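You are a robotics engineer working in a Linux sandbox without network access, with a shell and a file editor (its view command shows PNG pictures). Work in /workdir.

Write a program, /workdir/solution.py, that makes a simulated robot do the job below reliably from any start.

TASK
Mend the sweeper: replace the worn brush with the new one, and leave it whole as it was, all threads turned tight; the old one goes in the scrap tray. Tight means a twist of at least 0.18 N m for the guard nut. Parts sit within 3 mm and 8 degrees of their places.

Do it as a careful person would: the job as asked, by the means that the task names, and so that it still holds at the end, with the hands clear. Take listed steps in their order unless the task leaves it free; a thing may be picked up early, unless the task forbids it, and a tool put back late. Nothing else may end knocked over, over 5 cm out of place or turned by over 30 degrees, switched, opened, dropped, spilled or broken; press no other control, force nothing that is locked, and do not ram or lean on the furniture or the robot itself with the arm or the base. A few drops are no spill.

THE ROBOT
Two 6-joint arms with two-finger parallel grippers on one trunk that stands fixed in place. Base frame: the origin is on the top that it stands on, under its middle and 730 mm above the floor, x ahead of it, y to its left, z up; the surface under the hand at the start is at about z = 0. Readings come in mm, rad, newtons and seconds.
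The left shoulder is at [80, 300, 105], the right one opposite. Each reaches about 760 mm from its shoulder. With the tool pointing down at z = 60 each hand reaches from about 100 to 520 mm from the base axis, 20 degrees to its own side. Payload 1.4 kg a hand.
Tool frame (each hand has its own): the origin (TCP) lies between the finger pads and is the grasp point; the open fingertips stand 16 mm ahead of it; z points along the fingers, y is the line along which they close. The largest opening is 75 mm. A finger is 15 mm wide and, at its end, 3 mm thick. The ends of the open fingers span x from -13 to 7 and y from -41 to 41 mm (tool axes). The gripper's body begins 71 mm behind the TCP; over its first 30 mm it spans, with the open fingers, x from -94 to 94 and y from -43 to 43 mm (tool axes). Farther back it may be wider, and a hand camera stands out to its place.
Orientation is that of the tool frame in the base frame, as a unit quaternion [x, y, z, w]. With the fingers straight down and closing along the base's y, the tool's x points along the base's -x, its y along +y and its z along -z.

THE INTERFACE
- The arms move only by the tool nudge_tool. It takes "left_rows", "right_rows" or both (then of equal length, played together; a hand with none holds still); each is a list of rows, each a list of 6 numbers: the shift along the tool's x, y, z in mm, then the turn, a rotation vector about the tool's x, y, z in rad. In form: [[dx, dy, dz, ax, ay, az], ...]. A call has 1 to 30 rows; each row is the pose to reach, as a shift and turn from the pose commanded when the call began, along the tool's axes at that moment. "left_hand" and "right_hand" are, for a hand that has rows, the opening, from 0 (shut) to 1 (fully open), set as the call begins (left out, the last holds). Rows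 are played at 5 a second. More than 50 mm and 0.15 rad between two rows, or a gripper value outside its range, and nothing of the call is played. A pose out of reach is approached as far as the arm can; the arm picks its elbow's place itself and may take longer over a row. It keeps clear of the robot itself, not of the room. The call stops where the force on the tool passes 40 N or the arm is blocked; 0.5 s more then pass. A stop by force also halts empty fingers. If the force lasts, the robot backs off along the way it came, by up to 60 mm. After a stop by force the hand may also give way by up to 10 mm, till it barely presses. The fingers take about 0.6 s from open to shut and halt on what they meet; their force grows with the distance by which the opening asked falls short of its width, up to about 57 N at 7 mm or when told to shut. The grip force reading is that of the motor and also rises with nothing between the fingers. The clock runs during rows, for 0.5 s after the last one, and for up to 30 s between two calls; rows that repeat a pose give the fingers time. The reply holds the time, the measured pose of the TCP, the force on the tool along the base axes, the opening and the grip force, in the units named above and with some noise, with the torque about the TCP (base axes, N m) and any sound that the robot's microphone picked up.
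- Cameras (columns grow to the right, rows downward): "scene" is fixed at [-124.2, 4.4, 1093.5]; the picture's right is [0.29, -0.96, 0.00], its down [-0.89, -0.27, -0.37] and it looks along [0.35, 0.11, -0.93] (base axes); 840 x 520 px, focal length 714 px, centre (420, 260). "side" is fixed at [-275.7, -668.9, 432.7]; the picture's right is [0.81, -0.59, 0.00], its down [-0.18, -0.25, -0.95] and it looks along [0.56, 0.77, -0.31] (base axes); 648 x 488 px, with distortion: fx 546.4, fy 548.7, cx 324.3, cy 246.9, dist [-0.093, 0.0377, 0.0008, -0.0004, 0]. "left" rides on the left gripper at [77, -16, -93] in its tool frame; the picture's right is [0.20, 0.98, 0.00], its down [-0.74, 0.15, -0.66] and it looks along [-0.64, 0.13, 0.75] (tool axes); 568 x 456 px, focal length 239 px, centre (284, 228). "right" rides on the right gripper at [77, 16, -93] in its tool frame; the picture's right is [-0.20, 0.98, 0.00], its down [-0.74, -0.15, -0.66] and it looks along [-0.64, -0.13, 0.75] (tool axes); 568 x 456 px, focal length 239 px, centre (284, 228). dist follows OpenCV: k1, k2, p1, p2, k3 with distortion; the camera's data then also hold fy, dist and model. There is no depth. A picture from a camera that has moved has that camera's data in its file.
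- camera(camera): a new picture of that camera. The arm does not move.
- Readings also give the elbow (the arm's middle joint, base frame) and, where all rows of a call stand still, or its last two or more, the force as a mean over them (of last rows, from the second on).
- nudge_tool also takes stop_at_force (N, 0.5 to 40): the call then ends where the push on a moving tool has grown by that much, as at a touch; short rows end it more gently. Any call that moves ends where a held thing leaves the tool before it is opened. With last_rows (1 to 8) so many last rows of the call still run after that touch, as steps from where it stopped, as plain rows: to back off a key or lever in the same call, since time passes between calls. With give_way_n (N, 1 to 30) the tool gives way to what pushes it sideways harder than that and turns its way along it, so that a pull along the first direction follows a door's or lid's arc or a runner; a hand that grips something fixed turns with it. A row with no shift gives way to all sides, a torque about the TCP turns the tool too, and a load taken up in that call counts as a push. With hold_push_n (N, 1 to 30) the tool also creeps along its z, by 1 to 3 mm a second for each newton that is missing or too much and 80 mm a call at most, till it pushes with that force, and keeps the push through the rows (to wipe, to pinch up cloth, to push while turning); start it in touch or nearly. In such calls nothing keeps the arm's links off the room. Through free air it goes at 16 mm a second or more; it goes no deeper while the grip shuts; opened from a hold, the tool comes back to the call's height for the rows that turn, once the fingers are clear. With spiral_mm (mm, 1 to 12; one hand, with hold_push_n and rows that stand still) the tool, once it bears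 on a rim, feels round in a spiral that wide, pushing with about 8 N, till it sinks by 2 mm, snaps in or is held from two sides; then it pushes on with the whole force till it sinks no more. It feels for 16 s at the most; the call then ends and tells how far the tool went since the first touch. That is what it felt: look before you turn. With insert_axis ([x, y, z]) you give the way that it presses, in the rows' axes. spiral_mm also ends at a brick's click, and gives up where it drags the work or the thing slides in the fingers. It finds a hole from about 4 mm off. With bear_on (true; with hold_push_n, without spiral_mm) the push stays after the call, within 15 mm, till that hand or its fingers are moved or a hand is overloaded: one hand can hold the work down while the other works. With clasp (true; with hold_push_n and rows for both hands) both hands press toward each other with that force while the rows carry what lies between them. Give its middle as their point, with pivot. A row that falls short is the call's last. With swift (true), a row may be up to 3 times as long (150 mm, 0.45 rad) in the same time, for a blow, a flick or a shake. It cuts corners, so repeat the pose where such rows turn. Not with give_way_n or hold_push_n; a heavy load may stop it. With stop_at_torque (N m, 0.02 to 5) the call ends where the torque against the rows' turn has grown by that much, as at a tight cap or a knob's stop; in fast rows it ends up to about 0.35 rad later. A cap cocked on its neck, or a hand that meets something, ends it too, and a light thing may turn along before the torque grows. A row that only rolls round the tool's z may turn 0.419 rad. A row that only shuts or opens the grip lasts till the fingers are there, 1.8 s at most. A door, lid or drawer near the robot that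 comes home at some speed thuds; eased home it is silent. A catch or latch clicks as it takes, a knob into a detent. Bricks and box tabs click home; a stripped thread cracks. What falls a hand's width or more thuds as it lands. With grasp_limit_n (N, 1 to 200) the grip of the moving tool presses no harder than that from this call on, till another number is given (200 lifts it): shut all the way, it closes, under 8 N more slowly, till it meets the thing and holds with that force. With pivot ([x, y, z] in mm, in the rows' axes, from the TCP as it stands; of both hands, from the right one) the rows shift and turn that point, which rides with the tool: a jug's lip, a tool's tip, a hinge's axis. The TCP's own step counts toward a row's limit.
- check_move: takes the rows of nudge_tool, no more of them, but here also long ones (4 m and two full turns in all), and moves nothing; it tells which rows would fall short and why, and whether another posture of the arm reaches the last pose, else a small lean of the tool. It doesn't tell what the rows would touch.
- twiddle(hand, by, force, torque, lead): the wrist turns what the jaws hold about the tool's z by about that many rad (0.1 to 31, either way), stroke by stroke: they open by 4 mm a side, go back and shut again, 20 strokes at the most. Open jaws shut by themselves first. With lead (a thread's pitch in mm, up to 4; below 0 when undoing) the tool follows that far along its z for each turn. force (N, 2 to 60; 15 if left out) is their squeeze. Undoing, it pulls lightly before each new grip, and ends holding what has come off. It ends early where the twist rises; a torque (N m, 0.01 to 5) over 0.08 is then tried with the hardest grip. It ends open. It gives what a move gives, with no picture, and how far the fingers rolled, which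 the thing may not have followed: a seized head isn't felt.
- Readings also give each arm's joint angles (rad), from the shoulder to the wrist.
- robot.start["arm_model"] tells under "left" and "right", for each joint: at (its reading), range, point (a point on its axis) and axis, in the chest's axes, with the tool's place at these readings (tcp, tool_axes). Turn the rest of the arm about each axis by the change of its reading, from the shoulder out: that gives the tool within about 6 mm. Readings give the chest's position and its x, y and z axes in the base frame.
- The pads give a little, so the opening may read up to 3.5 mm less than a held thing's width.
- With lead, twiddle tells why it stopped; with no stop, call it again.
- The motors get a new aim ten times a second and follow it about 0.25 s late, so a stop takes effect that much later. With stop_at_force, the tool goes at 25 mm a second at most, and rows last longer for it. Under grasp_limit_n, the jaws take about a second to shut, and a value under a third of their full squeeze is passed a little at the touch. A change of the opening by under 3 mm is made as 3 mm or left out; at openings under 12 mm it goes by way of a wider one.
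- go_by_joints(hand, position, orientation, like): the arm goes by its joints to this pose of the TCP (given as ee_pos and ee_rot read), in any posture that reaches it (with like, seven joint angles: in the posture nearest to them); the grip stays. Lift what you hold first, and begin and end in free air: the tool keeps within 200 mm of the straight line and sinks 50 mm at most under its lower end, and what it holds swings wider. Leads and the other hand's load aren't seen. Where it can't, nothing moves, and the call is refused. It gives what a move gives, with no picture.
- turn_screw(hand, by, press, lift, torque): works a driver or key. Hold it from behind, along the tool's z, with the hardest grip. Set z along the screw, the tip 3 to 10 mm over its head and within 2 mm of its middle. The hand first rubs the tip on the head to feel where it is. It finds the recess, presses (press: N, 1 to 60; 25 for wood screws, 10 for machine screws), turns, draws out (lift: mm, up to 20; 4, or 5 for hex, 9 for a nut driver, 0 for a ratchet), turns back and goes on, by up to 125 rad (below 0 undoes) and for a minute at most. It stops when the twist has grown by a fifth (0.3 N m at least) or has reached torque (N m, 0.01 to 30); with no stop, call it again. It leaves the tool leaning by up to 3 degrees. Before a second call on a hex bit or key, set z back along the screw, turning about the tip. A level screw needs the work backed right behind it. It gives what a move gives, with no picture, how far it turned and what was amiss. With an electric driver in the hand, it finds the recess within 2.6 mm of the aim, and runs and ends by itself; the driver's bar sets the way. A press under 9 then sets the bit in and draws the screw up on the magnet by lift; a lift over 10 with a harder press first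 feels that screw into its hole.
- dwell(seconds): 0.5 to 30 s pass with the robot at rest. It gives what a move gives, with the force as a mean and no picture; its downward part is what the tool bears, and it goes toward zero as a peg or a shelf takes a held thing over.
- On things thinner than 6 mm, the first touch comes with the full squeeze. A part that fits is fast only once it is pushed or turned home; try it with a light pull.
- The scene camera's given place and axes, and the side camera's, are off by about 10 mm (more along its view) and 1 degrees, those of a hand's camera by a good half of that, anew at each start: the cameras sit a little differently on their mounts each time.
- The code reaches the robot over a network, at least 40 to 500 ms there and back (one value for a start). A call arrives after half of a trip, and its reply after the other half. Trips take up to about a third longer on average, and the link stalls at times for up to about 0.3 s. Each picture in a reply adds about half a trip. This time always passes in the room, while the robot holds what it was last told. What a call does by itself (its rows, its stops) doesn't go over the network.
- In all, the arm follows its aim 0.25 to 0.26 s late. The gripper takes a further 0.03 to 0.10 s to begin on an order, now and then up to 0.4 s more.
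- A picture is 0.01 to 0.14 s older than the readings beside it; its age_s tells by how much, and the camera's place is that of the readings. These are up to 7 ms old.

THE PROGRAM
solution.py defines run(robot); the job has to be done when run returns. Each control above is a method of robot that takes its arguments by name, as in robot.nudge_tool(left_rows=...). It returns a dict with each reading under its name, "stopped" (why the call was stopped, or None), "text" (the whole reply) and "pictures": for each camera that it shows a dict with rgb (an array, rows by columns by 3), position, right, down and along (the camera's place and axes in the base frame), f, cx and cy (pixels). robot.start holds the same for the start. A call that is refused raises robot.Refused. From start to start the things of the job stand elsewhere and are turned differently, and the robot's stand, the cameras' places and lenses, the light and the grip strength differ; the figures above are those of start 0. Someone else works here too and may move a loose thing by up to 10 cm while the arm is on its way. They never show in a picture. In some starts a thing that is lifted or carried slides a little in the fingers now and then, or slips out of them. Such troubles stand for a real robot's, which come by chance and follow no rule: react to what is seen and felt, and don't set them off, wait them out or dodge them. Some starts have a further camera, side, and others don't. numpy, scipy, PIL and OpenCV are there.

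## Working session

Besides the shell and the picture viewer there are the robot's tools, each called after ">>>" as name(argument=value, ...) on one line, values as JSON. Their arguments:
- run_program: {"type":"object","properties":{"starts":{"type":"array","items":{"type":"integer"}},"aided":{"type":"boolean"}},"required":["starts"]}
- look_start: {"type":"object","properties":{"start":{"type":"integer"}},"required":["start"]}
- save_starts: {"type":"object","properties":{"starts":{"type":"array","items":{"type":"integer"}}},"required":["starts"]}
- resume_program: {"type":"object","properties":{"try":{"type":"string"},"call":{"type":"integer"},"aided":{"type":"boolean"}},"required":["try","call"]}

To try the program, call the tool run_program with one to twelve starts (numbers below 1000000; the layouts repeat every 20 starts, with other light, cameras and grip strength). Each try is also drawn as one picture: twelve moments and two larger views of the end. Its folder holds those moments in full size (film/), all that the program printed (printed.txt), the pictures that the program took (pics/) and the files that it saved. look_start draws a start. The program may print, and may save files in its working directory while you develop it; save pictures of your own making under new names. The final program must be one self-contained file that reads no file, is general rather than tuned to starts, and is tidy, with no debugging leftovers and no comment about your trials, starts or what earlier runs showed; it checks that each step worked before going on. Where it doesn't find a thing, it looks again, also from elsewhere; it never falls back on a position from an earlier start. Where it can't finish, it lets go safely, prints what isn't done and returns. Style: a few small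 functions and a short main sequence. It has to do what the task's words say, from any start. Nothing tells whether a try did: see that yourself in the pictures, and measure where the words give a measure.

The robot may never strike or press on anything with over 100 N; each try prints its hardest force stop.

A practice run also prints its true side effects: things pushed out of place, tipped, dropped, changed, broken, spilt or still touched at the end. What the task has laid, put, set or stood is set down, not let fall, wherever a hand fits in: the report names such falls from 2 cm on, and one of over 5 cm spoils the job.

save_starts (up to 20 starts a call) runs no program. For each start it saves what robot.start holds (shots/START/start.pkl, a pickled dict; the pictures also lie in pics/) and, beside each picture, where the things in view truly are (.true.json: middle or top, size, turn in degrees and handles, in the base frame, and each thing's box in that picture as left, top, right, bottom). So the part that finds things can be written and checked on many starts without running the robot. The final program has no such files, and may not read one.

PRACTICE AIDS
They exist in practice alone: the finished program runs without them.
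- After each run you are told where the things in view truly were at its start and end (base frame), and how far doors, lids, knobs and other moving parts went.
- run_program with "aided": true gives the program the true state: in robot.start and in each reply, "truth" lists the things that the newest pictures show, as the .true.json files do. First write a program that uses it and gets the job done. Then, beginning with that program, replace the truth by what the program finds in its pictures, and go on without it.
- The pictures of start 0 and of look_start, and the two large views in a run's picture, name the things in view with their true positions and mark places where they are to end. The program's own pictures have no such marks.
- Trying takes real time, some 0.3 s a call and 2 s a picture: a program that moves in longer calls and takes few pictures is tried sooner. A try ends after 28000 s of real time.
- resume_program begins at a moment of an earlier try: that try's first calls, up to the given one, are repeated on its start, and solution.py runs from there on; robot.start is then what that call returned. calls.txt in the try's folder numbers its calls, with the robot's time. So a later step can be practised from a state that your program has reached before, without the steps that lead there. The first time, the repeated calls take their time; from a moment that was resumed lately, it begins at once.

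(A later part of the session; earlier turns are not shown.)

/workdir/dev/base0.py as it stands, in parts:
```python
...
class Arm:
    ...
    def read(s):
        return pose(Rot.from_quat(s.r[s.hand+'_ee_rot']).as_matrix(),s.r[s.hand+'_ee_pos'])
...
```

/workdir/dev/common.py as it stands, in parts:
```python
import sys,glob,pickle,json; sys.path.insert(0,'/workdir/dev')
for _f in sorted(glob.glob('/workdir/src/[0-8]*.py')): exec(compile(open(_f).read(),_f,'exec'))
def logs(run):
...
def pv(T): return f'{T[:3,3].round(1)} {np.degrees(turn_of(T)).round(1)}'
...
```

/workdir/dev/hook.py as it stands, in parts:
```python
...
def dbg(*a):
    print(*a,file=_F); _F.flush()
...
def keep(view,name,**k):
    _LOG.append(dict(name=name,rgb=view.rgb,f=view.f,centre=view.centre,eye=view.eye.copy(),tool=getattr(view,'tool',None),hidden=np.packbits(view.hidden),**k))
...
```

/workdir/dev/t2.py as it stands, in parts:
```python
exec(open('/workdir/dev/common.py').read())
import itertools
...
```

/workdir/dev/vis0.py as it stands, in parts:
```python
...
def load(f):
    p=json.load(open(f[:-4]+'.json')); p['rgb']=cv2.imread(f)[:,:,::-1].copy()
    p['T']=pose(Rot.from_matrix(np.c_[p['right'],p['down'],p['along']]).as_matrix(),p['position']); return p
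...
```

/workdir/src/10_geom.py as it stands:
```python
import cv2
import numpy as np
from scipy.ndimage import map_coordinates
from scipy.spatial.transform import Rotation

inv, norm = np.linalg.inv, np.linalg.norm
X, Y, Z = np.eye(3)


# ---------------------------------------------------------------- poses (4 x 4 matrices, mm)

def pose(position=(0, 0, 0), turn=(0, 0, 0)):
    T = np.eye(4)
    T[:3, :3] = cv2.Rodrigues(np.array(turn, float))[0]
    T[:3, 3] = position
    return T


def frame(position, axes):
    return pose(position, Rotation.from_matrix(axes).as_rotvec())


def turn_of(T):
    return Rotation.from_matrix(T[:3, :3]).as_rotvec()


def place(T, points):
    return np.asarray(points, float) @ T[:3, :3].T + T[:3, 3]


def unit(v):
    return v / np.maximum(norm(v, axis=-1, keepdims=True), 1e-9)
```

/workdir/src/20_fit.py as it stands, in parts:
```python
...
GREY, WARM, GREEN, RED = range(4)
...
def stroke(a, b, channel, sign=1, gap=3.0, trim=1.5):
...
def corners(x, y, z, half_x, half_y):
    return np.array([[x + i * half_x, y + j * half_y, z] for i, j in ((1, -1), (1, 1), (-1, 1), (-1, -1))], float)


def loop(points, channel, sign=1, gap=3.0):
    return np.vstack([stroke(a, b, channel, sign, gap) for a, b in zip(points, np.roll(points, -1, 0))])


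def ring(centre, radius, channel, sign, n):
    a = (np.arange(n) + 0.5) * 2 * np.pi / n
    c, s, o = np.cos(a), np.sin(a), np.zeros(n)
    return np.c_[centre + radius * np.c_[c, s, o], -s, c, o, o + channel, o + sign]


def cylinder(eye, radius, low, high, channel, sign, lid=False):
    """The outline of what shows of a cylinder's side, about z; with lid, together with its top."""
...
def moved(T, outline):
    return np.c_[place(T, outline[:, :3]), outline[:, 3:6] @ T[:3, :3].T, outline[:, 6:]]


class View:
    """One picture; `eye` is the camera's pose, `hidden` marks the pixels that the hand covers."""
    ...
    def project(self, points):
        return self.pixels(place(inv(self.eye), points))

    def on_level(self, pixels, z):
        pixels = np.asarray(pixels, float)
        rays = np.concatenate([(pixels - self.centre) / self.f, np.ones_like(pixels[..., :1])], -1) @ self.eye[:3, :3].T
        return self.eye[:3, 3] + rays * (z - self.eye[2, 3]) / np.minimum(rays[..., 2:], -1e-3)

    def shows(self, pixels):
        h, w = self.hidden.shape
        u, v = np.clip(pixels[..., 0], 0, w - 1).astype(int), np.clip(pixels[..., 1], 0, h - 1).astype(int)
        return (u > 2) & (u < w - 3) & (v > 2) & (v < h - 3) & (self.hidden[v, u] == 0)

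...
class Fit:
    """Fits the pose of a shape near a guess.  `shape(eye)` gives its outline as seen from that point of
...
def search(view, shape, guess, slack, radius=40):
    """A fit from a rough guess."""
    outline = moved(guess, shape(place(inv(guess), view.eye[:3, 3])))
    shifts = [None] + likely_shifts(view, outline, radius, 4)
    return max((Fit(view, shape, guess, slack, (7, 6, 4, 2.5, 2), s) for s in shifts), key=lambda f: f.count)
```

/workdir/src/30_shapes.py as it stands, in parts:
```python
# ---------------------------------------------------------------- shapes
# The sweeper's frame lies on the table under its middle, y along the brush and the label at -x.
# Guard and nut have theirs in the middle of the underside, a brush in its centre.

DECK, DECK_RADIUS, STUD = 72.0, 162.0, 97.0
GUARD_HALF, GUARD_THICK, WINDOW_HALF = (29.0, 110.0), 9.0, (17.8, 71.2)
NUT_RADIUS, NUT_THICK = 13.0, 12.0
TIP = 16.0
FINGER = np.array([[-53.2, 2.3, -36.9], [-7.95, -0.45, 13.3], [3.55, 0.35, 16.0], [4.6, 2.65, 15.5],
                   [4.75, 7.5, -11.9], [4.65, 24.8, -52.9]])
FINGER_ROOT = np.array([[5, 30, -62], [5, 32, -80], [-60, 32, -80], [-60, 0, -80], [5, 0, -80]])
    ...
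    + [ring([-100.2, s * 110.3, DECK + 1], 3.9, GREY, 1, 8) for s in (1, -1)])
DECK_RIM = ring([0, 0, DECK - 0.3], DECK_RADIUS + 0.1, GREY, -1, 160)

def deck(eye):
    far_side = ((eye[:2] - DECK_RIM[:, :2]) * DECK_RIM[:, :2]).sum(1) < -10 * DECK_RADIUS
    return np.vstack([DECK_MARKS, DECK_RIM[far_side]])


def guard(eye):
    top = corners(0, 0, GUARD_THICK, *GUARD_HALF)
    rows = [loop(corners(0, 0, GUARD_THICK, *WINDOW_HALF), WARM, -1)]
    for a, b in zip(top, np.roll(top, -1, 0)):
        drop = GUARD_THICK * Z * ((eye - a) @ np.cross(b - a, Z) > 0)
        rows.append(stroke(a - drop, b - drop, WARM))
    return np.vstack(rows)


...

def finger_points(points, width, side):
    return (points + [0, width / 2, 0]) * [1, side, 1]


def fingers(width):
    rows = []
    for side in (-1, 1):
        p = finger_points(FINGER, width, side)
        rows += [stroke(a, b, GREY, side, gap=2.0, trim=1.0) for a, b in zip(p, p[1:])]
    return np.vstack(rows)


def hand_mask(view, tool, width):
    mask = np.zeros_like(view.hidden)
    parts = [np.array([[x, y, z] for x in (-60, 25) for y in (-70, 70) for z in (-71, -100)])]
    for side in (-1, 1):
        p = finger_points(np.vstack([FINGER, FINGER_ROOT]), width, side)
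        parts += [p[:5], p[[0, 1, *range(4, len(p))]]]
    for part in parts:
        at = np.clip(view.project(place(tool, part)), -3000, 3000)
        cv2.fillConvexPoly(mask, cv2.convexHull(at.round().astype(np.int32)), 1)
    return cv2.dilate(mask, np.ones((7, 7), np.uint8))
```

```bash
cd /workdir; python3 - <<'E'
s=open('src/30_shapes.py').read()
a=s.index('# ----'); b=s.index('FINGER = ')
s='''# ---------------------------------------------------------------- shapes
# The sweeper's frame lies on the table under its middle, y along the brush and the label at -x.
# A part has its frame in its centre, with y along its length.

DECK, DECK_RADIUS, STUD, STUD_TOP = 72.0, 162.0, 97.0, 90.0
'''+s[b:]
a=s.index('def guard(eye)'); b=s.index('def finger_points')
s=s[:a]+'''def guard_outline(eye):
    top = corners(0, 0, 4.5, 29, 110)
    rows = [loop(corners(0, 0, 4.5, 17.8, 71.2), WARM, -1)]
    for a, b in zip(top, np.roll(top, -1, 0)):
        drop = 9 * Z * ((eye - a) @ np.cross(b - a, Z) > 0)
        rows.append(stroke(a - drop, b - drop, WARM))
    return np.vstack(rows)


def nut_outline(eye):
    return np.vstack([cylinder(eye, 12.6, -5.6, 5.7, GREY, -1, lid=True), ring(6 * Z, 3, GREY, -1, 16)])


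def brush_outline(channel, sign=1):
    lying = pose(turn=-np.pi / 2 * X)
    return lambda eye: moved(lying, cylinder(place(inv(lying), eye), 16.4, -70, 70, channel, sign))


'''+s[b:]
s=s.replace('''DECK_RIM = ''','''WELL = loop(corners(0, 0, DECK, 29.7, 71.2), GREY, -1)
DECK_RIM = ''')
a=s.index('def hand_mask')
s=s[:a]+'''def box(half):
    return np.vstack([corners(0, 0, z, *half[:2]) for z in (-half[2], half[2])])


def hand_hulls(width):
    hulls = [box((42, 70, 15)) + [-18, 0, -86]]
    for side in (-1, 1):
        p = finger_points(np.vstack([FINGER, FINGER_ROOT]), width, side)
        hulls += [p[:5], p[[0, 1, *range(4, len(p))]]]
    return hulls


'''
open('src/30_shapes.py','w').write(s)

s=open('src/20_fit.py').read()
s=s.replace('''    def shows(self''','''    def cover(self, hulls):
        mask = np.zeros_like(self.hidden)
        for hull in hulls:
            if place(inv(self.eye), hull)[:, 2].max() > 20:
                at = np.clip(self.project(hull), -3000, 3000).round().astype(np.int32)
                cv2.fillConvexPoly(mask, cv2.convexHull(at), 1)
        return cv2.dilate(mask, np.ones((7, 7), np.uint8))

    def shows(self''')
a=s.index('    def on_level'); b=s.index('    def cover')
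s=s[:a]+s[b:]
s+='''def spot(view, tint, half, is_round, around, radius):
    """Level poses near a point at which a footprint covers pixels of that tint, the best first."""
    step = float(np.clip(half[0] / 7, 1.5, 6))
    margin = 4 * step
    grid = lambda size: np.stack(np.meshgrid(*[np.arange(-int(size / step), int(size / step) + 1) * step] * 2, [0]), -1)[:, :, 0]
    points, cells = around + grid(radius + half[1]), grid(norm(half[:2]) + margin)
    pixels = view.project(points).astype(np.float32)
    seen = view.shows(pixels) & (place(inv(view.eye), points)[..., 2] > 20)
    tinted = (tint(*np.moveaxis(cv2.remap(view.smooth, pixels, None, cv2.INTER_LINEAR), 2, 0) + 4) & seen).astype(np.float32)
    yaws, scores = [0] if is_round else np.radians(np.arange(-90, 90, 4)), []
    for yaw in yaws:
        local = abs(place(pose(turn=-yaw * Z), cells))
        beyond = norm(local, axis=-1) - half[0] if is_round else (local - half)[..., :2].max(-1)
        inside, border = np.float32(beyond < 0), np.float32((beyond > step) & (beyond < margin))
        total = lambda field, kernel: cv2.filter2D(field, -1, kernel / kernel.sum(), borderType=cv2.BORDER_CONSTANT)
        scores.append(total(tinted - np.float32(0.25) * seen, inside) - 0.5 * total(tinted, border))
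    best, found = np.max(scores, 0) * (norm(points - around, axis=-1) < radius), []
    while best.max() > 0.12 and len(found) < 6:
        i = np.unravel_index(np.argmax(best), best.shape)
        found.append(pose(points[i], yaws[np.argmax([score[i] for score in scores])] * Z))
        best[norm(points - points[i], axis=-1) < 1.5 * half[0]] = 0
    return found


'''
open('src/20_fit.py','w').write(s)
E
cat > src/40_arm.py <<'E'
# ---------------------------------------------------------------- an arm

DOWN = np.diag([-1.0, 1.0, -1.0, 1.0])
ERROR_SPREAD = np.r_[np.radians([1.2, 1.4, 1.4, 1.4, 1.2, 2.5]), 12, 12, 1.5, np.radians(1.5)]
ERROR_DRIFT = np.r_[np.radians([0.25, 0.15, 0.2, 0.2, 0.2, 0.2]), 0.4, 0.4, 0.3, np.radians(0.05)]
MOUNT_SLACK = [5, 5, 8, 0.006, 0.006, 0.008]
WIGGLE = np.outer([1, -0.85, 0.7, -0.6, 0.5, -0.4, 0.3, -0.2, 0.1, 0], np.radians([0.9, 0.9, 1.1, 1.45, 1.8, 1.8]))


class Trouble(Exception):
    """A step didn't work."""


def hand_pose(point, yaw, lean=0.0):
    """Fingers down at that point; lean tips them towards the yaw's direction."""
    return pose(point, yaw * Z) @ pose(turn=-lean * Y) @ DOWN


def step_between(A, B):
    D = inv(A) @ B
    return np.r_[D[:3, 3], turn_of(D)]


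def above(T, height):
    return pose(height * Z) @ T


class Arm:
    """Goals are true poses.  `error` holds the joints' offsets and the arm's misplacement (x, y, z, yaw),
    learnt from the hand camera's pictures of the sweeper; `aim` is the pose last commanded."""

    def __init__(self, robot, name):
        self.robot, self.name, self.side = robot, name, 1 if name == "left" else -1
        model, chest = robot.start["arm_model"][name], np.array(robot.start["chest position"])
        self.real = [i for i, axis in enumerate(model["axis"]) if norm(axis) > 0.5]
        self.rest, self.limits, self.axes, self.pivots = (
            np.array(model[key], float)[self.real] for key in ("at", "range", "axis", "point"))
        self.axes, self.pivots = unit(self.axes), self.pivots + chest
        self.rest_pose = frame(model["tcp"] + chest, np.array(model["tool_axes"]).T)
        self.error, self.doubt = np.zeros(10), np.diag(ERROR_SPREAD ** 2)
        self.load = self.held = None
        self.take(robot.start)
        self.aim = self.reading
        self.mount = self.given_mount = inv(self.reading) @ View(robot.start["pictures"][name]).eye
        self.mount_fits = []

    def take(self, reply):
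        get = lambda key: np.array(reply[f"{self.name}_{key}"], float)
        self.reading = pose(get("ee_pos"), Rotation.from_quat(get("ee_rot")).as_rotvec())
        self.joints, self.width = get("joint angles")[self.real], float(get("width"))
        self.force, self.torque = get("ft_force"), get("ft_torque")

    def chain(self, joints):
        T, axes, pivots = np.eye(4), [], []
        for axis, pivot, angle in zip(self.axes, self.pivots, joints - self.rest):
            axes.append(T[:3, :3] @ axis)
            pivots.append(place(T, pivot))
            link = pose(turn=axis * angle)
            link[:3, 3] = pivot - link[:3, :3] @ pivot
            T = T @ link
        T = T @ self.rest_pose
        return T, np.hstack([np.cross(axes, T[:3, 3] - pivots), axes]).T

    def stand(self, error=None):
        error = self.error if error is None else error
        return pose(error[6:9], error[9] * Z)

    def true_pose(self, error=None):
        error = self.error if error is None else error
        return self.stand(error) @ self.chain(self.joints + error[:6])[0] @ inv(self.chain(self.joints)[0]) @ self.reading

    def solve(self, goal):
        """Joint readings for a goal, and how far (rad) they are from any limit."""
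        goal = inv(self.stand()) @ goal
        joints, way = self.rest.copy(), goal[:3, 3] - self.pivots[0]
        joints[0] += np.arctan2(way[1], way[0]) * self.axes[0, 2]
        across = inv(self.chain(joints)[0])[:3, :3] @ goal[:3, :3]
        roll = np.arctan2(across[1, 0] - across[0, 1], across[0, 0] + across[1, 1])
        joints[5] += roll * np.sign(self.axes[5] @ self.rest_pose[:3, 2])
        for _ in range(25):
            T, slope = self.chain(joints)
            miss = np.r_[goal[:3, 3] - T[:3, 3], cv2.Rodrigues(goal[:3, :3] @ T[:3, :3].T)[0].ravel()]
            if norm(miss[:3]) + 200 * norm(miss[3:]) < 0.02:
                joints = joints - self.error[:6]
                joints[5] = (joints[5] + np.pi) % (2 * np.pi) - np.pi
                room = np.minimum(joints - self.limits[:, 0], self.limits[:, 1] - joints)
                return joints, min(room.min(), 0.5 * room[2] - 0.1)
            step = np.linalg.solve(slope, miss)
            joints = joints + step * min(1, 0.4 / abs(step).max())
        return joints, -1.0

    def room(self, *goals):
        return min(self.solve(goal)[1] for goal in goals)

    def joints_for(self, goal):
        joints, room = self.solve(goal)
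        if room < -0.02:
            raise Trouble(f"the {self.name} arm can't reach {goal[:3, 3].round()}")
        return joints

    def play(self, aims, opening=None, **options):
        """Plays the aims, in short enough rows; tells whether a stop that was asked for ended them."""
        path, longest = [], 2.9 if options.get("swift") else 0.97
        for A, B in zip([self.aim, *aims], aims):
            step = step_between(A, B)
            n = int(max(norm(step[:3]) / 50, norm(step[3:]) / 0.15) / longest) + 1
            path += [A @ pose(*np.split(step * (i + 1) / n, 2)) for i in range(n)]
        if opening is not None:
            options[f"{self.name}_hand"] = float(np.clip(opening / 75, 0, 1))
        for i in range(0, len(path), 30):
            options[f"{self.name}_rows"] = [step_between(self.aim, aim).tolist() for aim in path[i:i + 30]]
            reply = self.robot.nudge_tool(**options)
            self.take(reply)
            self.aim = self.reading if reply["stopped"] else path[i:i + 30][-1]
            if self.load and self.width < self.load.width - 4.5:
                self.load, lost = None, self.load
                lost.pose = upright(self.true_pose() @ self.held)
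                raise Trouble(f"the {lost.name} slipped out")
            if reply["stopped"] and not {"stop_at_force", "stop_at_torque"} & set(options):
                raise Trouble(f"the {self.name} arm {reply['stopped']}")
            if reply["stopped"]:
                return True
        return False

    def follow(self, goals, opening=None, **options):
        return self.play([self.chain(self.joints_for(goal))[0] for goal in goals], opening, **options)

    def go(self, goal, opening=None, pace=25.0, wiggle=0.0, **options):
        """Goes by the joints at that pace (mm a row); a fading wiggle at the end shakes off their friction."""
        joints = self.joints_for(goal)
        end = self.chain(joints)[0]
        start = self.joints + np.linalg.solve(self.chain(self.joints)[1], np.r_[
            self.aim[:3, 3] - self.reading[:3, 3], turn_of(self.aim @ inv(self.reading))])
        n = int(max(norm(end[:3, 3] - self.aim[:3, 3]), abs(joints - start).max() * 220) / pace) + 1
        aims = [self.chain(start + (joints - start) * (i + 1) / n)[0] for i in range(n)]
        for aim, level in zip(aims, np.linspace(self.aim[2, 3], end[2, 3], n + 1)[1:]):
            aim[2, 3] = max(aim[2, 3], level)
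        if wiggle:
            aims += [self.chain(joints + wiggle * shake)[0] for shake in WIGGLE]
        return self.play(aims, opening, **options)

    def grip(self, opening):
        self.play([self.aim] * 4, opening)

    def shot(self):
        return self.robot.camera(camera=self.name)["pictures"][self.name]

    def situate(self, view):
        view.tool = self.true_pose()
        view.eye = view.tool @ self.mount
        view.hidden = view.cover([place(view.tool, hull) for hull in hand_hulls(self.width)])
        return view

    def calibrate_camera(self, picture):
        """Finds the camera's true place on the hand from the outline of the fingers."""
        view, outline = View(picture), moved(inv(self.given_mount), fingers(self.width))
        fit = search(view, lambda eye: outline, view.eye, MOUNT_SLACK, 30)
        dbg('mount', self.name, fit.count, round(fit.share, 2), (fit.x * MOUNT_SLACK)[:3].round(1))  #D
        if fit.share > 0.6:
            self.mount_fits.append(fit)
            fits = self.mount_fits
            x = np.linalg.solve(sum(f.firmness for f in fits), sum(f.firmness @ f.x for f in fits)) * MOUNT_SLACK
            self.mount = self.given_mount @ inv(pose(x[:3], x[3:]))

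    def learn(self, fit):
        """Updates the arm's error from a fit of a thing that is known to stand at the fit's guess."""
        def seen_at(error):
            return step_between(fit.guess, fit.view.tool @ inv(self.true_pose(error)) @ fit.guess) / fit.slack

        here = seen_at(self.error)
        slope = np.array([(seen_at(self.error + 1e-3 * spread * e) - here) / (1e-3 * spread)
                          for spread, e in zip(ERROR_SPREAD, np.eye(10))]).T
        doubt = self.doubt + np.diag(ERROR_DRIFT ** 2)
        gain = doubt @ slope.T @ inv(slope @ doubt @ slope.T + 4 * inv(fit.firmness))
        self.error = self.error + gain @ (fit.x - here)
        self.doubt = doubt - gain @ slope @ doubt


E
python3 - <<'E'
s=open('/workdir/src/10_geom.py').read()
s=s.replace('''def place(T''','''def yaw_of(T):
    return np.arctan2(-T[0, 1], T[1, 1])


def upright(T):
    return pose(T[:3, 3], yaw_of(T) * Z)


def place(T''')
open('/workdir/src/10_geom.py','w').write(s)
s=open('/workdir/dev/common.py').read()
s=s.replace("for _f in sorted","def dbg(*a,**k): pass\nkeep=dbg\nfor _f in sorted",1)
open('/workdir/dev/common.py','w').write(s)
E
cat > src/50_bench.py <<'E'
# ---------------------------------------------------------------- the things, and where they are

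def orange(r, g, b):
    return (r > 1.4 * g) & (g > 1.35 * b)


def red(r, g, b):
    return (r > 1.6 * g) & (g < 1.35 * b)


def green(r, g, b):
    return (g > 1.2 * r) & (g > 1.12 * b)


def brown(r, g, b):
    return (r > 1.17 * b) & (r < 1.35 * g) & (r > g) & (g < 0.7 * np.percentile(g, 90))


def slate(r, g, b):
    return (abs(r - b) < 0.2 * g) & (g < 0.7 * np.percentile(g, 90))


def black(r, g, b):
    return g < 0.8 * cv2.medianBlur(np.uint8(np.minimum(g, 255)), 41)


class Part:
    """`turns` leave it looking the same, `tip` is the fingertips' height in a grip, `width` their reading."""

    def __init__(self, name, half, tint, outline=None, turns=(), tip=0.0, width=0.0):
        self.name, self.half, self.tint, self.outline = name, np.array(half, float), tint, outline
        self.turns, self.tip, self.width = turns, tip, width
        self.is_round, self.pose = half[0] == half[1], None

    def hull(self):
        return place(self.pose, box(self.half))

    def grip(self, lean, along=0.0):
        """The hand in the part's frame."""
        T = hand_pose((0, 0, 0), np.pi / 2, lean)
        lowest = place(T, FINGER[1:3] * [1, 0, 1])[:, 2].min()
        return pose(np.array([0, along, self.tip]) - [*place(T, [-3, 0, 10])[:2], lowest]) @ T


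def new_nut(name):
    spins = [pose(turn=a * Z) for a in np.radians(np.arange(0, 360, 15))]
    return Part(name, (13, 13, 6), black, nut_outline, spins, -3.5, 24.4)


def new_brush(name, tint, channel):
    rolls = [pose(turn=a * Z) @ pose(turn=r * Y) for a in (0, np.pi) for r in np.radians([0, 8, -8, 16, -16])]
    return Part(name, (17, 70, 17), tint, brush_outline(channel), rolls, -6.5, 32.0)


class Bench:
    """The arms and the things.  All poses are in a frame that stays with the sweeper if that slides."""

    def __init__(self, robot):
        self.robot = robot
        self.arms = self.left, self.right = Arm(robot, "left"), Arm(robot, "right")
        self.guard = Part("guard", (29, 110, 4.5), orange, guard_outline, [pose(), pose(turn=np.pi * Z)], -3.0, 56.5)
        self.nuts = {arm: new_nut(f"{arm.name} nut") for arm in self.arms}
        self.worn, self.new = new_brush("worn brush", brown, WARM), new_brush("new brush", green, GREEN)
        self.tray = Part("scrap tray", (55, 115, 15), red)
        self.parts = [self.guard, *self.nuts.values(), self.worn, self.new]
        self.sweeper, self.closed = None, True

    def on_sweeper(self, x, y, z):
        return self.sweeper @ pose((x, y, z))

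    def outline(self, eye):
        if not self.closed:
            return np.vstack([deck(eye), WELL])
        T = inv(self.sweeper) @ self.guard.pose if self.guard.pose is not None else pose((DECK + 4.5) * Z)
        return np.vstack([deck(eye), moved(T, guard_outline(place(inv(T), eye)))])

    def sweeper_in(self, view):
        guesses = spot(view, slate, np.array([DECK_RADIUS, DECK_RADIUS, 0]), True, np.array([360, 0, DECK]), 280)[:2]
        fits = [search(view, self.outline, above(guess, -DECK) @ pose(turn=yaw * Z), [20, 20, 12, 0.02, 0.02, 0.1], 16)
                for guess in guesses for yaw in (0, 0.2, -0.2, 0.4, -0.4)]
        return max((fit for fit in fits if fit.share > 0.45), key=lambda fit: fit.count, default=None)

    def look(self, arm):
        """A picture from the hand, which also tells where the hand truly is and how its load sits."""
        view = arm.situate(View(arm.shot()))
        if arm.load:
            arm.load.pose = view.tool @ arm.held
        in_the_way = [part for part in self.parts if part.pose is not None and not (self.closed and part is self.guard)]
        view.hidden |= view.cover([part.hull() for part in in_the_way])
        fit = Fit(view, self.outline, self.sweeper, [6, 6, 6, 0.03, 0.03, 0.03], (9, 6, 4, 2.5, 2))
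        if fit.share < 0.75 and len(fit.outline) > 80:
            fit = max(fit, search(view, self.outline, self.sweeper, [15, 15, 15, 0.08, 0.08, 0.08]), key=lambda f: f.count)
        view.anchored = fit.count > 70 and fit.share > 0.55
        _m = self.sweeper @ inv(fit.pose) @ view.tool; _p = view.tool  #D
        if view.anchored:
            arm.learn(fit)
        arm.situate(view)
        keep(view, arm.name, S=self.sweeper, parts={p.name: p.pose for p in self.parts}, held=arm.held if arm.load else None, load=arm.load and arm.load.name, closed=self.closed)  #D
        dbg('look', len(_LOG) - 1, fit.count, round(fit.share, 2), 'surprise', (_m[:3, 3] - _p[:3, 3]).round(1), np.degrees(turn_of(_m @ inv(_p))).round(1), 'at', place(inv(self.sweeper), view.tool[:3, 3]).round(1))  #D
        if arm.load:
            self.check_load(arm, view)
        return view

    def check_load(self, arm, view):
        part, guess = arm.load, view.tool @ arm.held
        still = Fit(view, part.outline, guess, [0.3, 0.3, 0.2, 0.004, 1e-4, 0.004], (3, 2))
        slid = Fit(view, part.outline, guess, [1, 5, 3, 0.06, 1e-4, 0.02], (12, 8, 5, 3, 2))
        dbg('  load', part.name, still.count, round(still.share, 2), (still.x * still.slack)[:3].round(1), '|', slid.count, pv(inv(guess) @ slid.pose), 'at', pv(inv(self.sweeper) @ upright(guess)))  #D
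        if slid.share > 0.5 and slid.count > 1.3 * still.count:
            arm.held = inv(view.tool) @ slid.pose
            dbg('  SLID')  #D
        part.pose = view.tool @ arm.held

    def refit(self, view, part, guess, height_slack):
        """The part's pose near a guess, or None if it isn't there."""
        slack = [8, 8, height_slack, height_slack / 150, 1e-4, 1e-4 if part.is_round else 0.08]
        fit = Fit(view, part.outline, guess, slack, (9, 6, 4, 2.5, 2))
        if fit.share < 0.7:
            fit = max(fit, search(view, part.outline, guess, slack, 24), key=lambda f: f.count)
        dbg('  refit', part.name, fit.count, round(fit.share, 2), pv(inv(guess) @ fit.pose))  #D
        return upright(fit.pose) if fit.share > 0.55 and fit.count > 25 else None

    def locate(self, view, part, radius=150):
        """Updates the part's pose from a picture; tells whether it was found."""
        height_slack = 0.5 if norm((part.pose - self.sweeper)[:2, 3]) < DECK_RADIUS else 5
        found = part.outline and self.refit(view, part, part.pose, height_slack)
        if found is None:
            for guess in spot(view, part.tint, part.half, part.is_round, part.pose[:3, 3], radius):
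                found = self.refit(view, part, guess, height_slack) if part.outline else guess
                if found is not None:
                    break
        if found is not None:
            part.pose = found
        dbg('  locate', part.name, None if found is None else pv(found))  #D
        return found is not None


E
cat > dev/t3.py <<'E'
exec(open('/workdir/dev/common.py').read())
import time
class R: pass
for n in range(20):
    r=R(); r.start=pickle.load(open(f'shots/{n}/start.pkl','rb')); b=Bench(r)
    T={t['name']:t for t in json.load(open(f'shots/{n}/pics/000_scene.true.json'))['things'] if 'centre' in t}
    v=View(r.start['pictures']['scene']); t=time.time(); f=b.sweeper_in(v); t=time.time()-t
    out=[n,round(t,1),f.count,round(f.share,2),(f.pose[:3,3]-[*T['upturned sweeper']['centre'][:2],0]).round(0),np.degrees(turn_of(f.pose)).round(1)] if f else [n,None]
    for p,nm,z,c in ((b.tray,'scrap tray',15,(260,310)),(b.new,'brush',25,(300,-320))):
        g=spot(v,p.tint,p.half,False,np.array([*c,z]),250)
        out+=[nm,len(g)]+([(g[0][:3,3]-T[nm]['centre']).round(0)[:2],round((np.degrees(yaw_of(g[0]))-T[nm]['yaw'])%180-90)] if g and nm in T else [])
    print(*out)
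E
python3 dev/t3.py
```

```text
0 2.3 572 0.85 [ 20.   3. -13.] [ 0.  -0.7 -0.3] scrap tray 2 [20.  2.] 2 brush 5 [13.  6.] -2
1 1.1 612 0.91 [  3.  -6. -19.] [-0.  -0.1 -1. ] scrap tray 3 [ -2. -10.] -2 brush 6 [-16.   5.] 0
2 1.1 577 0.85 [ 4.  7. -2.] [ 0.3  0.  -0. ] scrap tray 2 [ 8. 10.] -2 brush 5 [2. 7.] 1
3 None scrap tray 2 [  4. -44.] -2 brush 5 [-4.  1.] 0
4 1.1 594 0.8 [13. -9.  2.] [-0.4 -0.7 -1.3] scrap tray 3 [16. -6.] -2 brush 5 [ 4. -5.] 0
5 None scrap tray 3 [  4. -40.] -2 brush 5 [ -8. -64.] 0
6 2.1 561 0.82 [-36.   3. -15.] [ 0.5  1.7 -0.2] scrap tray 3 [-32.   4.] -2 brush 5 [-41.   6.] 0
7 1.0 596 0.89 [-12. -20.  -4.] [-0.6  0.4 -0.4] scrap tray 3 [ -8. -46.] -2 brush 1 [-13. -18.] -2
8 1.0 565 0.83 [  7.   9. -14.] [ 0.1 -0.6  1.2] scrap tray 4 [-6.  6.] 2 brush 4 [11. 12.] 1
9 1.1 579 0.86 [ 4. 24. -9.] [0.9 0.  0.4] scrap tray 1 [-2. 22.] 2 brush 5 [ 3. 26.] 1
10 None scrap tray 2 [ 10. -10.] -2 brush 5 [22. 12.] 0
11 1.1 572 0.84 [11. 13. 10.] [ 1.1 -1.1  0.7] scrap tray 2 [ 12. -42.] -2 brush 5 [16. 19.] 0
12 None scrap tray 3 [ 0. 18.] -2 brush 3 [ 2. 17.] 1
13 1.0 569 0.84 [-0.  3. 12.] [ 0.2 -0.2  0.4] scrap tray 2 [2. 8.] 2 brush 5 [6. 5.] 1
14 1.1 600 0.89 [ 2. -1.  8.] [ 0.3  0.1 -0.3] scrap tray 3 [16.  8.] 2 brush 4 [7. 1.] 0
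15 1.1 606 0.82 [ -4.  -9. -18.] [-0.2 -0.  -0.6] scrap tray 2 [ -2. -86.] -2 brush 4 [-9. -7.] -1
16 2.4 596 0.86 [10. -4.  0.] [ 0.  -0.6 -0.1] scrap tray 2 [ 2. -8.] 2 brush 5 [ 9. -4.] 1
17 1.1 603 0.9 [-14. -11. -12.] [ 0.2  0.5 -1.3] scrap tray 2 [ -8. -10.] -2 brush 4 [-24.  -3.] -2
18 1.1 586 0.85 [-32.   2. -23.] [ 0.2  0.5 -0.1] scrap tray 2 [-30.  -2.] 2 brush 5 [-30.   7.] -1
19 1.1 590 0.88 [  8.  -3. -11.] [ 0.3 -0.3 -0.3] scrap tray 1 [10. -4.] -2 brush 5 [8. 3.] -1
```

```bash
cd /workdir; python3 - <<'E'
s=open('src/20_fit.py').read()
s=s.replace("np.arange(-90, 90, 4)","np.arange(-88, 90, 4)").replace("while best.max() > 0.12 and len(found) < 6:","while best.max() > 0.12 and len(found) < (8 if is_round else 2):")
s=s.replace("best[norm(points - points[i], axis=-1) < 1.5 * half[0]] = 0","best[norm(points - points[i], axis=-1) < 1.5 * half[1]] = 0")
s=s.replace("def spot(view, tint, half, is_round, around, radius):","def spot(view, tint, half, around, radius):").replace("    margin = 4 * step\n","    margin, is_round = 4 * step, half[0] == half[1]\n")
open('src/20_fit.py','w').write(s)
s=open('src/50_bench.py').read()
a=s.index('def slate'); b=s.index('def black'); s=s[:a]+s[b:]
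a=s.index('    def sweeper_in'); b=s.index('    def look')
s=s[:a]+'''    def overview(self):
        """A picture from the scene camera, and the sweeper's pose in it (None if it doesn't show)."""
        view = View(self.robot.camera(camera="scene")["pictures"]["scene"])
        guesses = [] if self.sweeper is None else [self.seen_sweeper]
        if self.closed:
            guards = spot(view, orange, self.guard.half, np.array([360, 0, DECK + 9]), 300)
            guesses += [above(guess, -DECK - 9) for guess in guards]
        fits = [search(view, self.outline, guess, [40, 40, 12, 0.02, 0.02, 0.1], 80 if self.sweeper is not None else 16)
                for guess in guesses]
        fit = max(fits, key=lambda f: f.count, default=None)
        dbg('overview', fit and (fit.count, round(fit.share, 2), pv(fit.pose)))  #D
        return view, fit.pose if fit and fit.share > 0.4 else None

'''+s[b:]
s=s.replace("part.half, part.is_round, part.pose","part.half, part.pose")
open('src/50_bench.py','w').write(s)
E
cat > dev/t3.py <<'E'
exec(open('/workdir/dev/common.py').read())
import time
class R:
    def camera(s,camera): return s.start
for n in range(20):
    r=R(); r.start=pickle.load(open(f'shots/{n}/start.pkl','rb')); b=Bench(r)
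    T={t['name']:t for t in json.load(open(f'shots/{n}/pics/000_scene.true.json'))['things'] if 'centre' in t}
    v,P=b.overview(); c=np.array([*T['upturned sweeper']['centre'][:2],72.])
    d=place(P,[0,0,72]); e=v.eye[:3,3]; lv=e+(d-e)*(72-e[2])/(d[2]-e[2])
    print(n,(d-c).round(0),(lv-c).round(0),np.degrees(turn_of(P)).round(1),e.round(0))
E
python3 dev/t3.py
```

```text
0 [ 19.   3. -14.] [13.  2.  0.] [-0.  -0.8 -0.3] [-124.    4. 1094.]
1 [  3.  -6. -19.] [-14.  -4.   0.] [-0.  -0.2 -1. ] [-90.   4. 612.]
2 [ 4.  7. -2.] [3. 7. 0.] [ 0.3  0.  -0. ] [ -41.  261. 1492.]
3 [ 1. -2. -4.] [-1. -3.  0.] [-0.1  0.2 -0.5] [ -30.  -59. 1099.]
4 [12. -8.  3.] [12. -8.  0.] [-0.4 -0.4 -1.3] [ 373.  -79. 1145.]
5 [  5. -48.  17.] [  6. -45.   0.] [ 0.7  0.3 -0.4] [ 385. -297. 1131.]
6 [-33.   2. -15.] [-38.  -1.   0.] [ 0.5  1.7 -0.2] [  81. -312. 1082.]
7 [-11. -19.  -4.] [-13. -18.   0.] [-0.7  0.4 -0.4] [-183.   12. 1471.]
8 [  6.   9. -15.] [ 0. 11.  0.] [ 0.1 -0.6  1.2] [ -61.  131. 1121.]
9 [ 4. 23. -9.] [-1. 24.  0.] [0.9 0.  0.4] [ -99.  153. 1082.]
10 [16. 11. -8.] [13. 14.  0.] [-0.2  0.   1.3] [  60.  249. 1097.]
11 [10. 12. 10.] [13. 12.  0.] [ 1.1 -1.1  0.7] [ -14.  -20. 1113.]
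12 [ 1. 14. -1.] [ 0. 14.  0.] [ 0.6 -0.3 -0. ] [-207.  310. 1426.]
13 [-1.  3. 12.] [3. 4. 0.] [ 0.2 -0.2  0.4] [-128.  -46. 1476.]
14 [ 2. -1.  7.] [ 9. -2.  0.] [ 0.3  0.1 -0.3] [-85.  -9. 616.]
15 [ -4.  -9. -18.] [ -5. -10.   0.] [-0.2 -0.  -0.6] [ 311.  -14. 1157.]
16 [10. -4.  0.] [10. -4.  0.] [-0.  -0.6 -0.1] [ 524.  -34. 1070.]
17 [-14. -11. -12.] [-19.  -8.   0.] [ 0.2  0.5 -1.3] [ -78.  181. 1098.]
18 [-31.   2. -23.] [-28.   5.   0.] [ 0.2  0.5 -0.1] [ 524.  241. 1490.]
19 [  8.  -3. -11.] [4. 0. 0.] [ 0.3 -0.3 -0.3] [  42.  311. 1114.]
```

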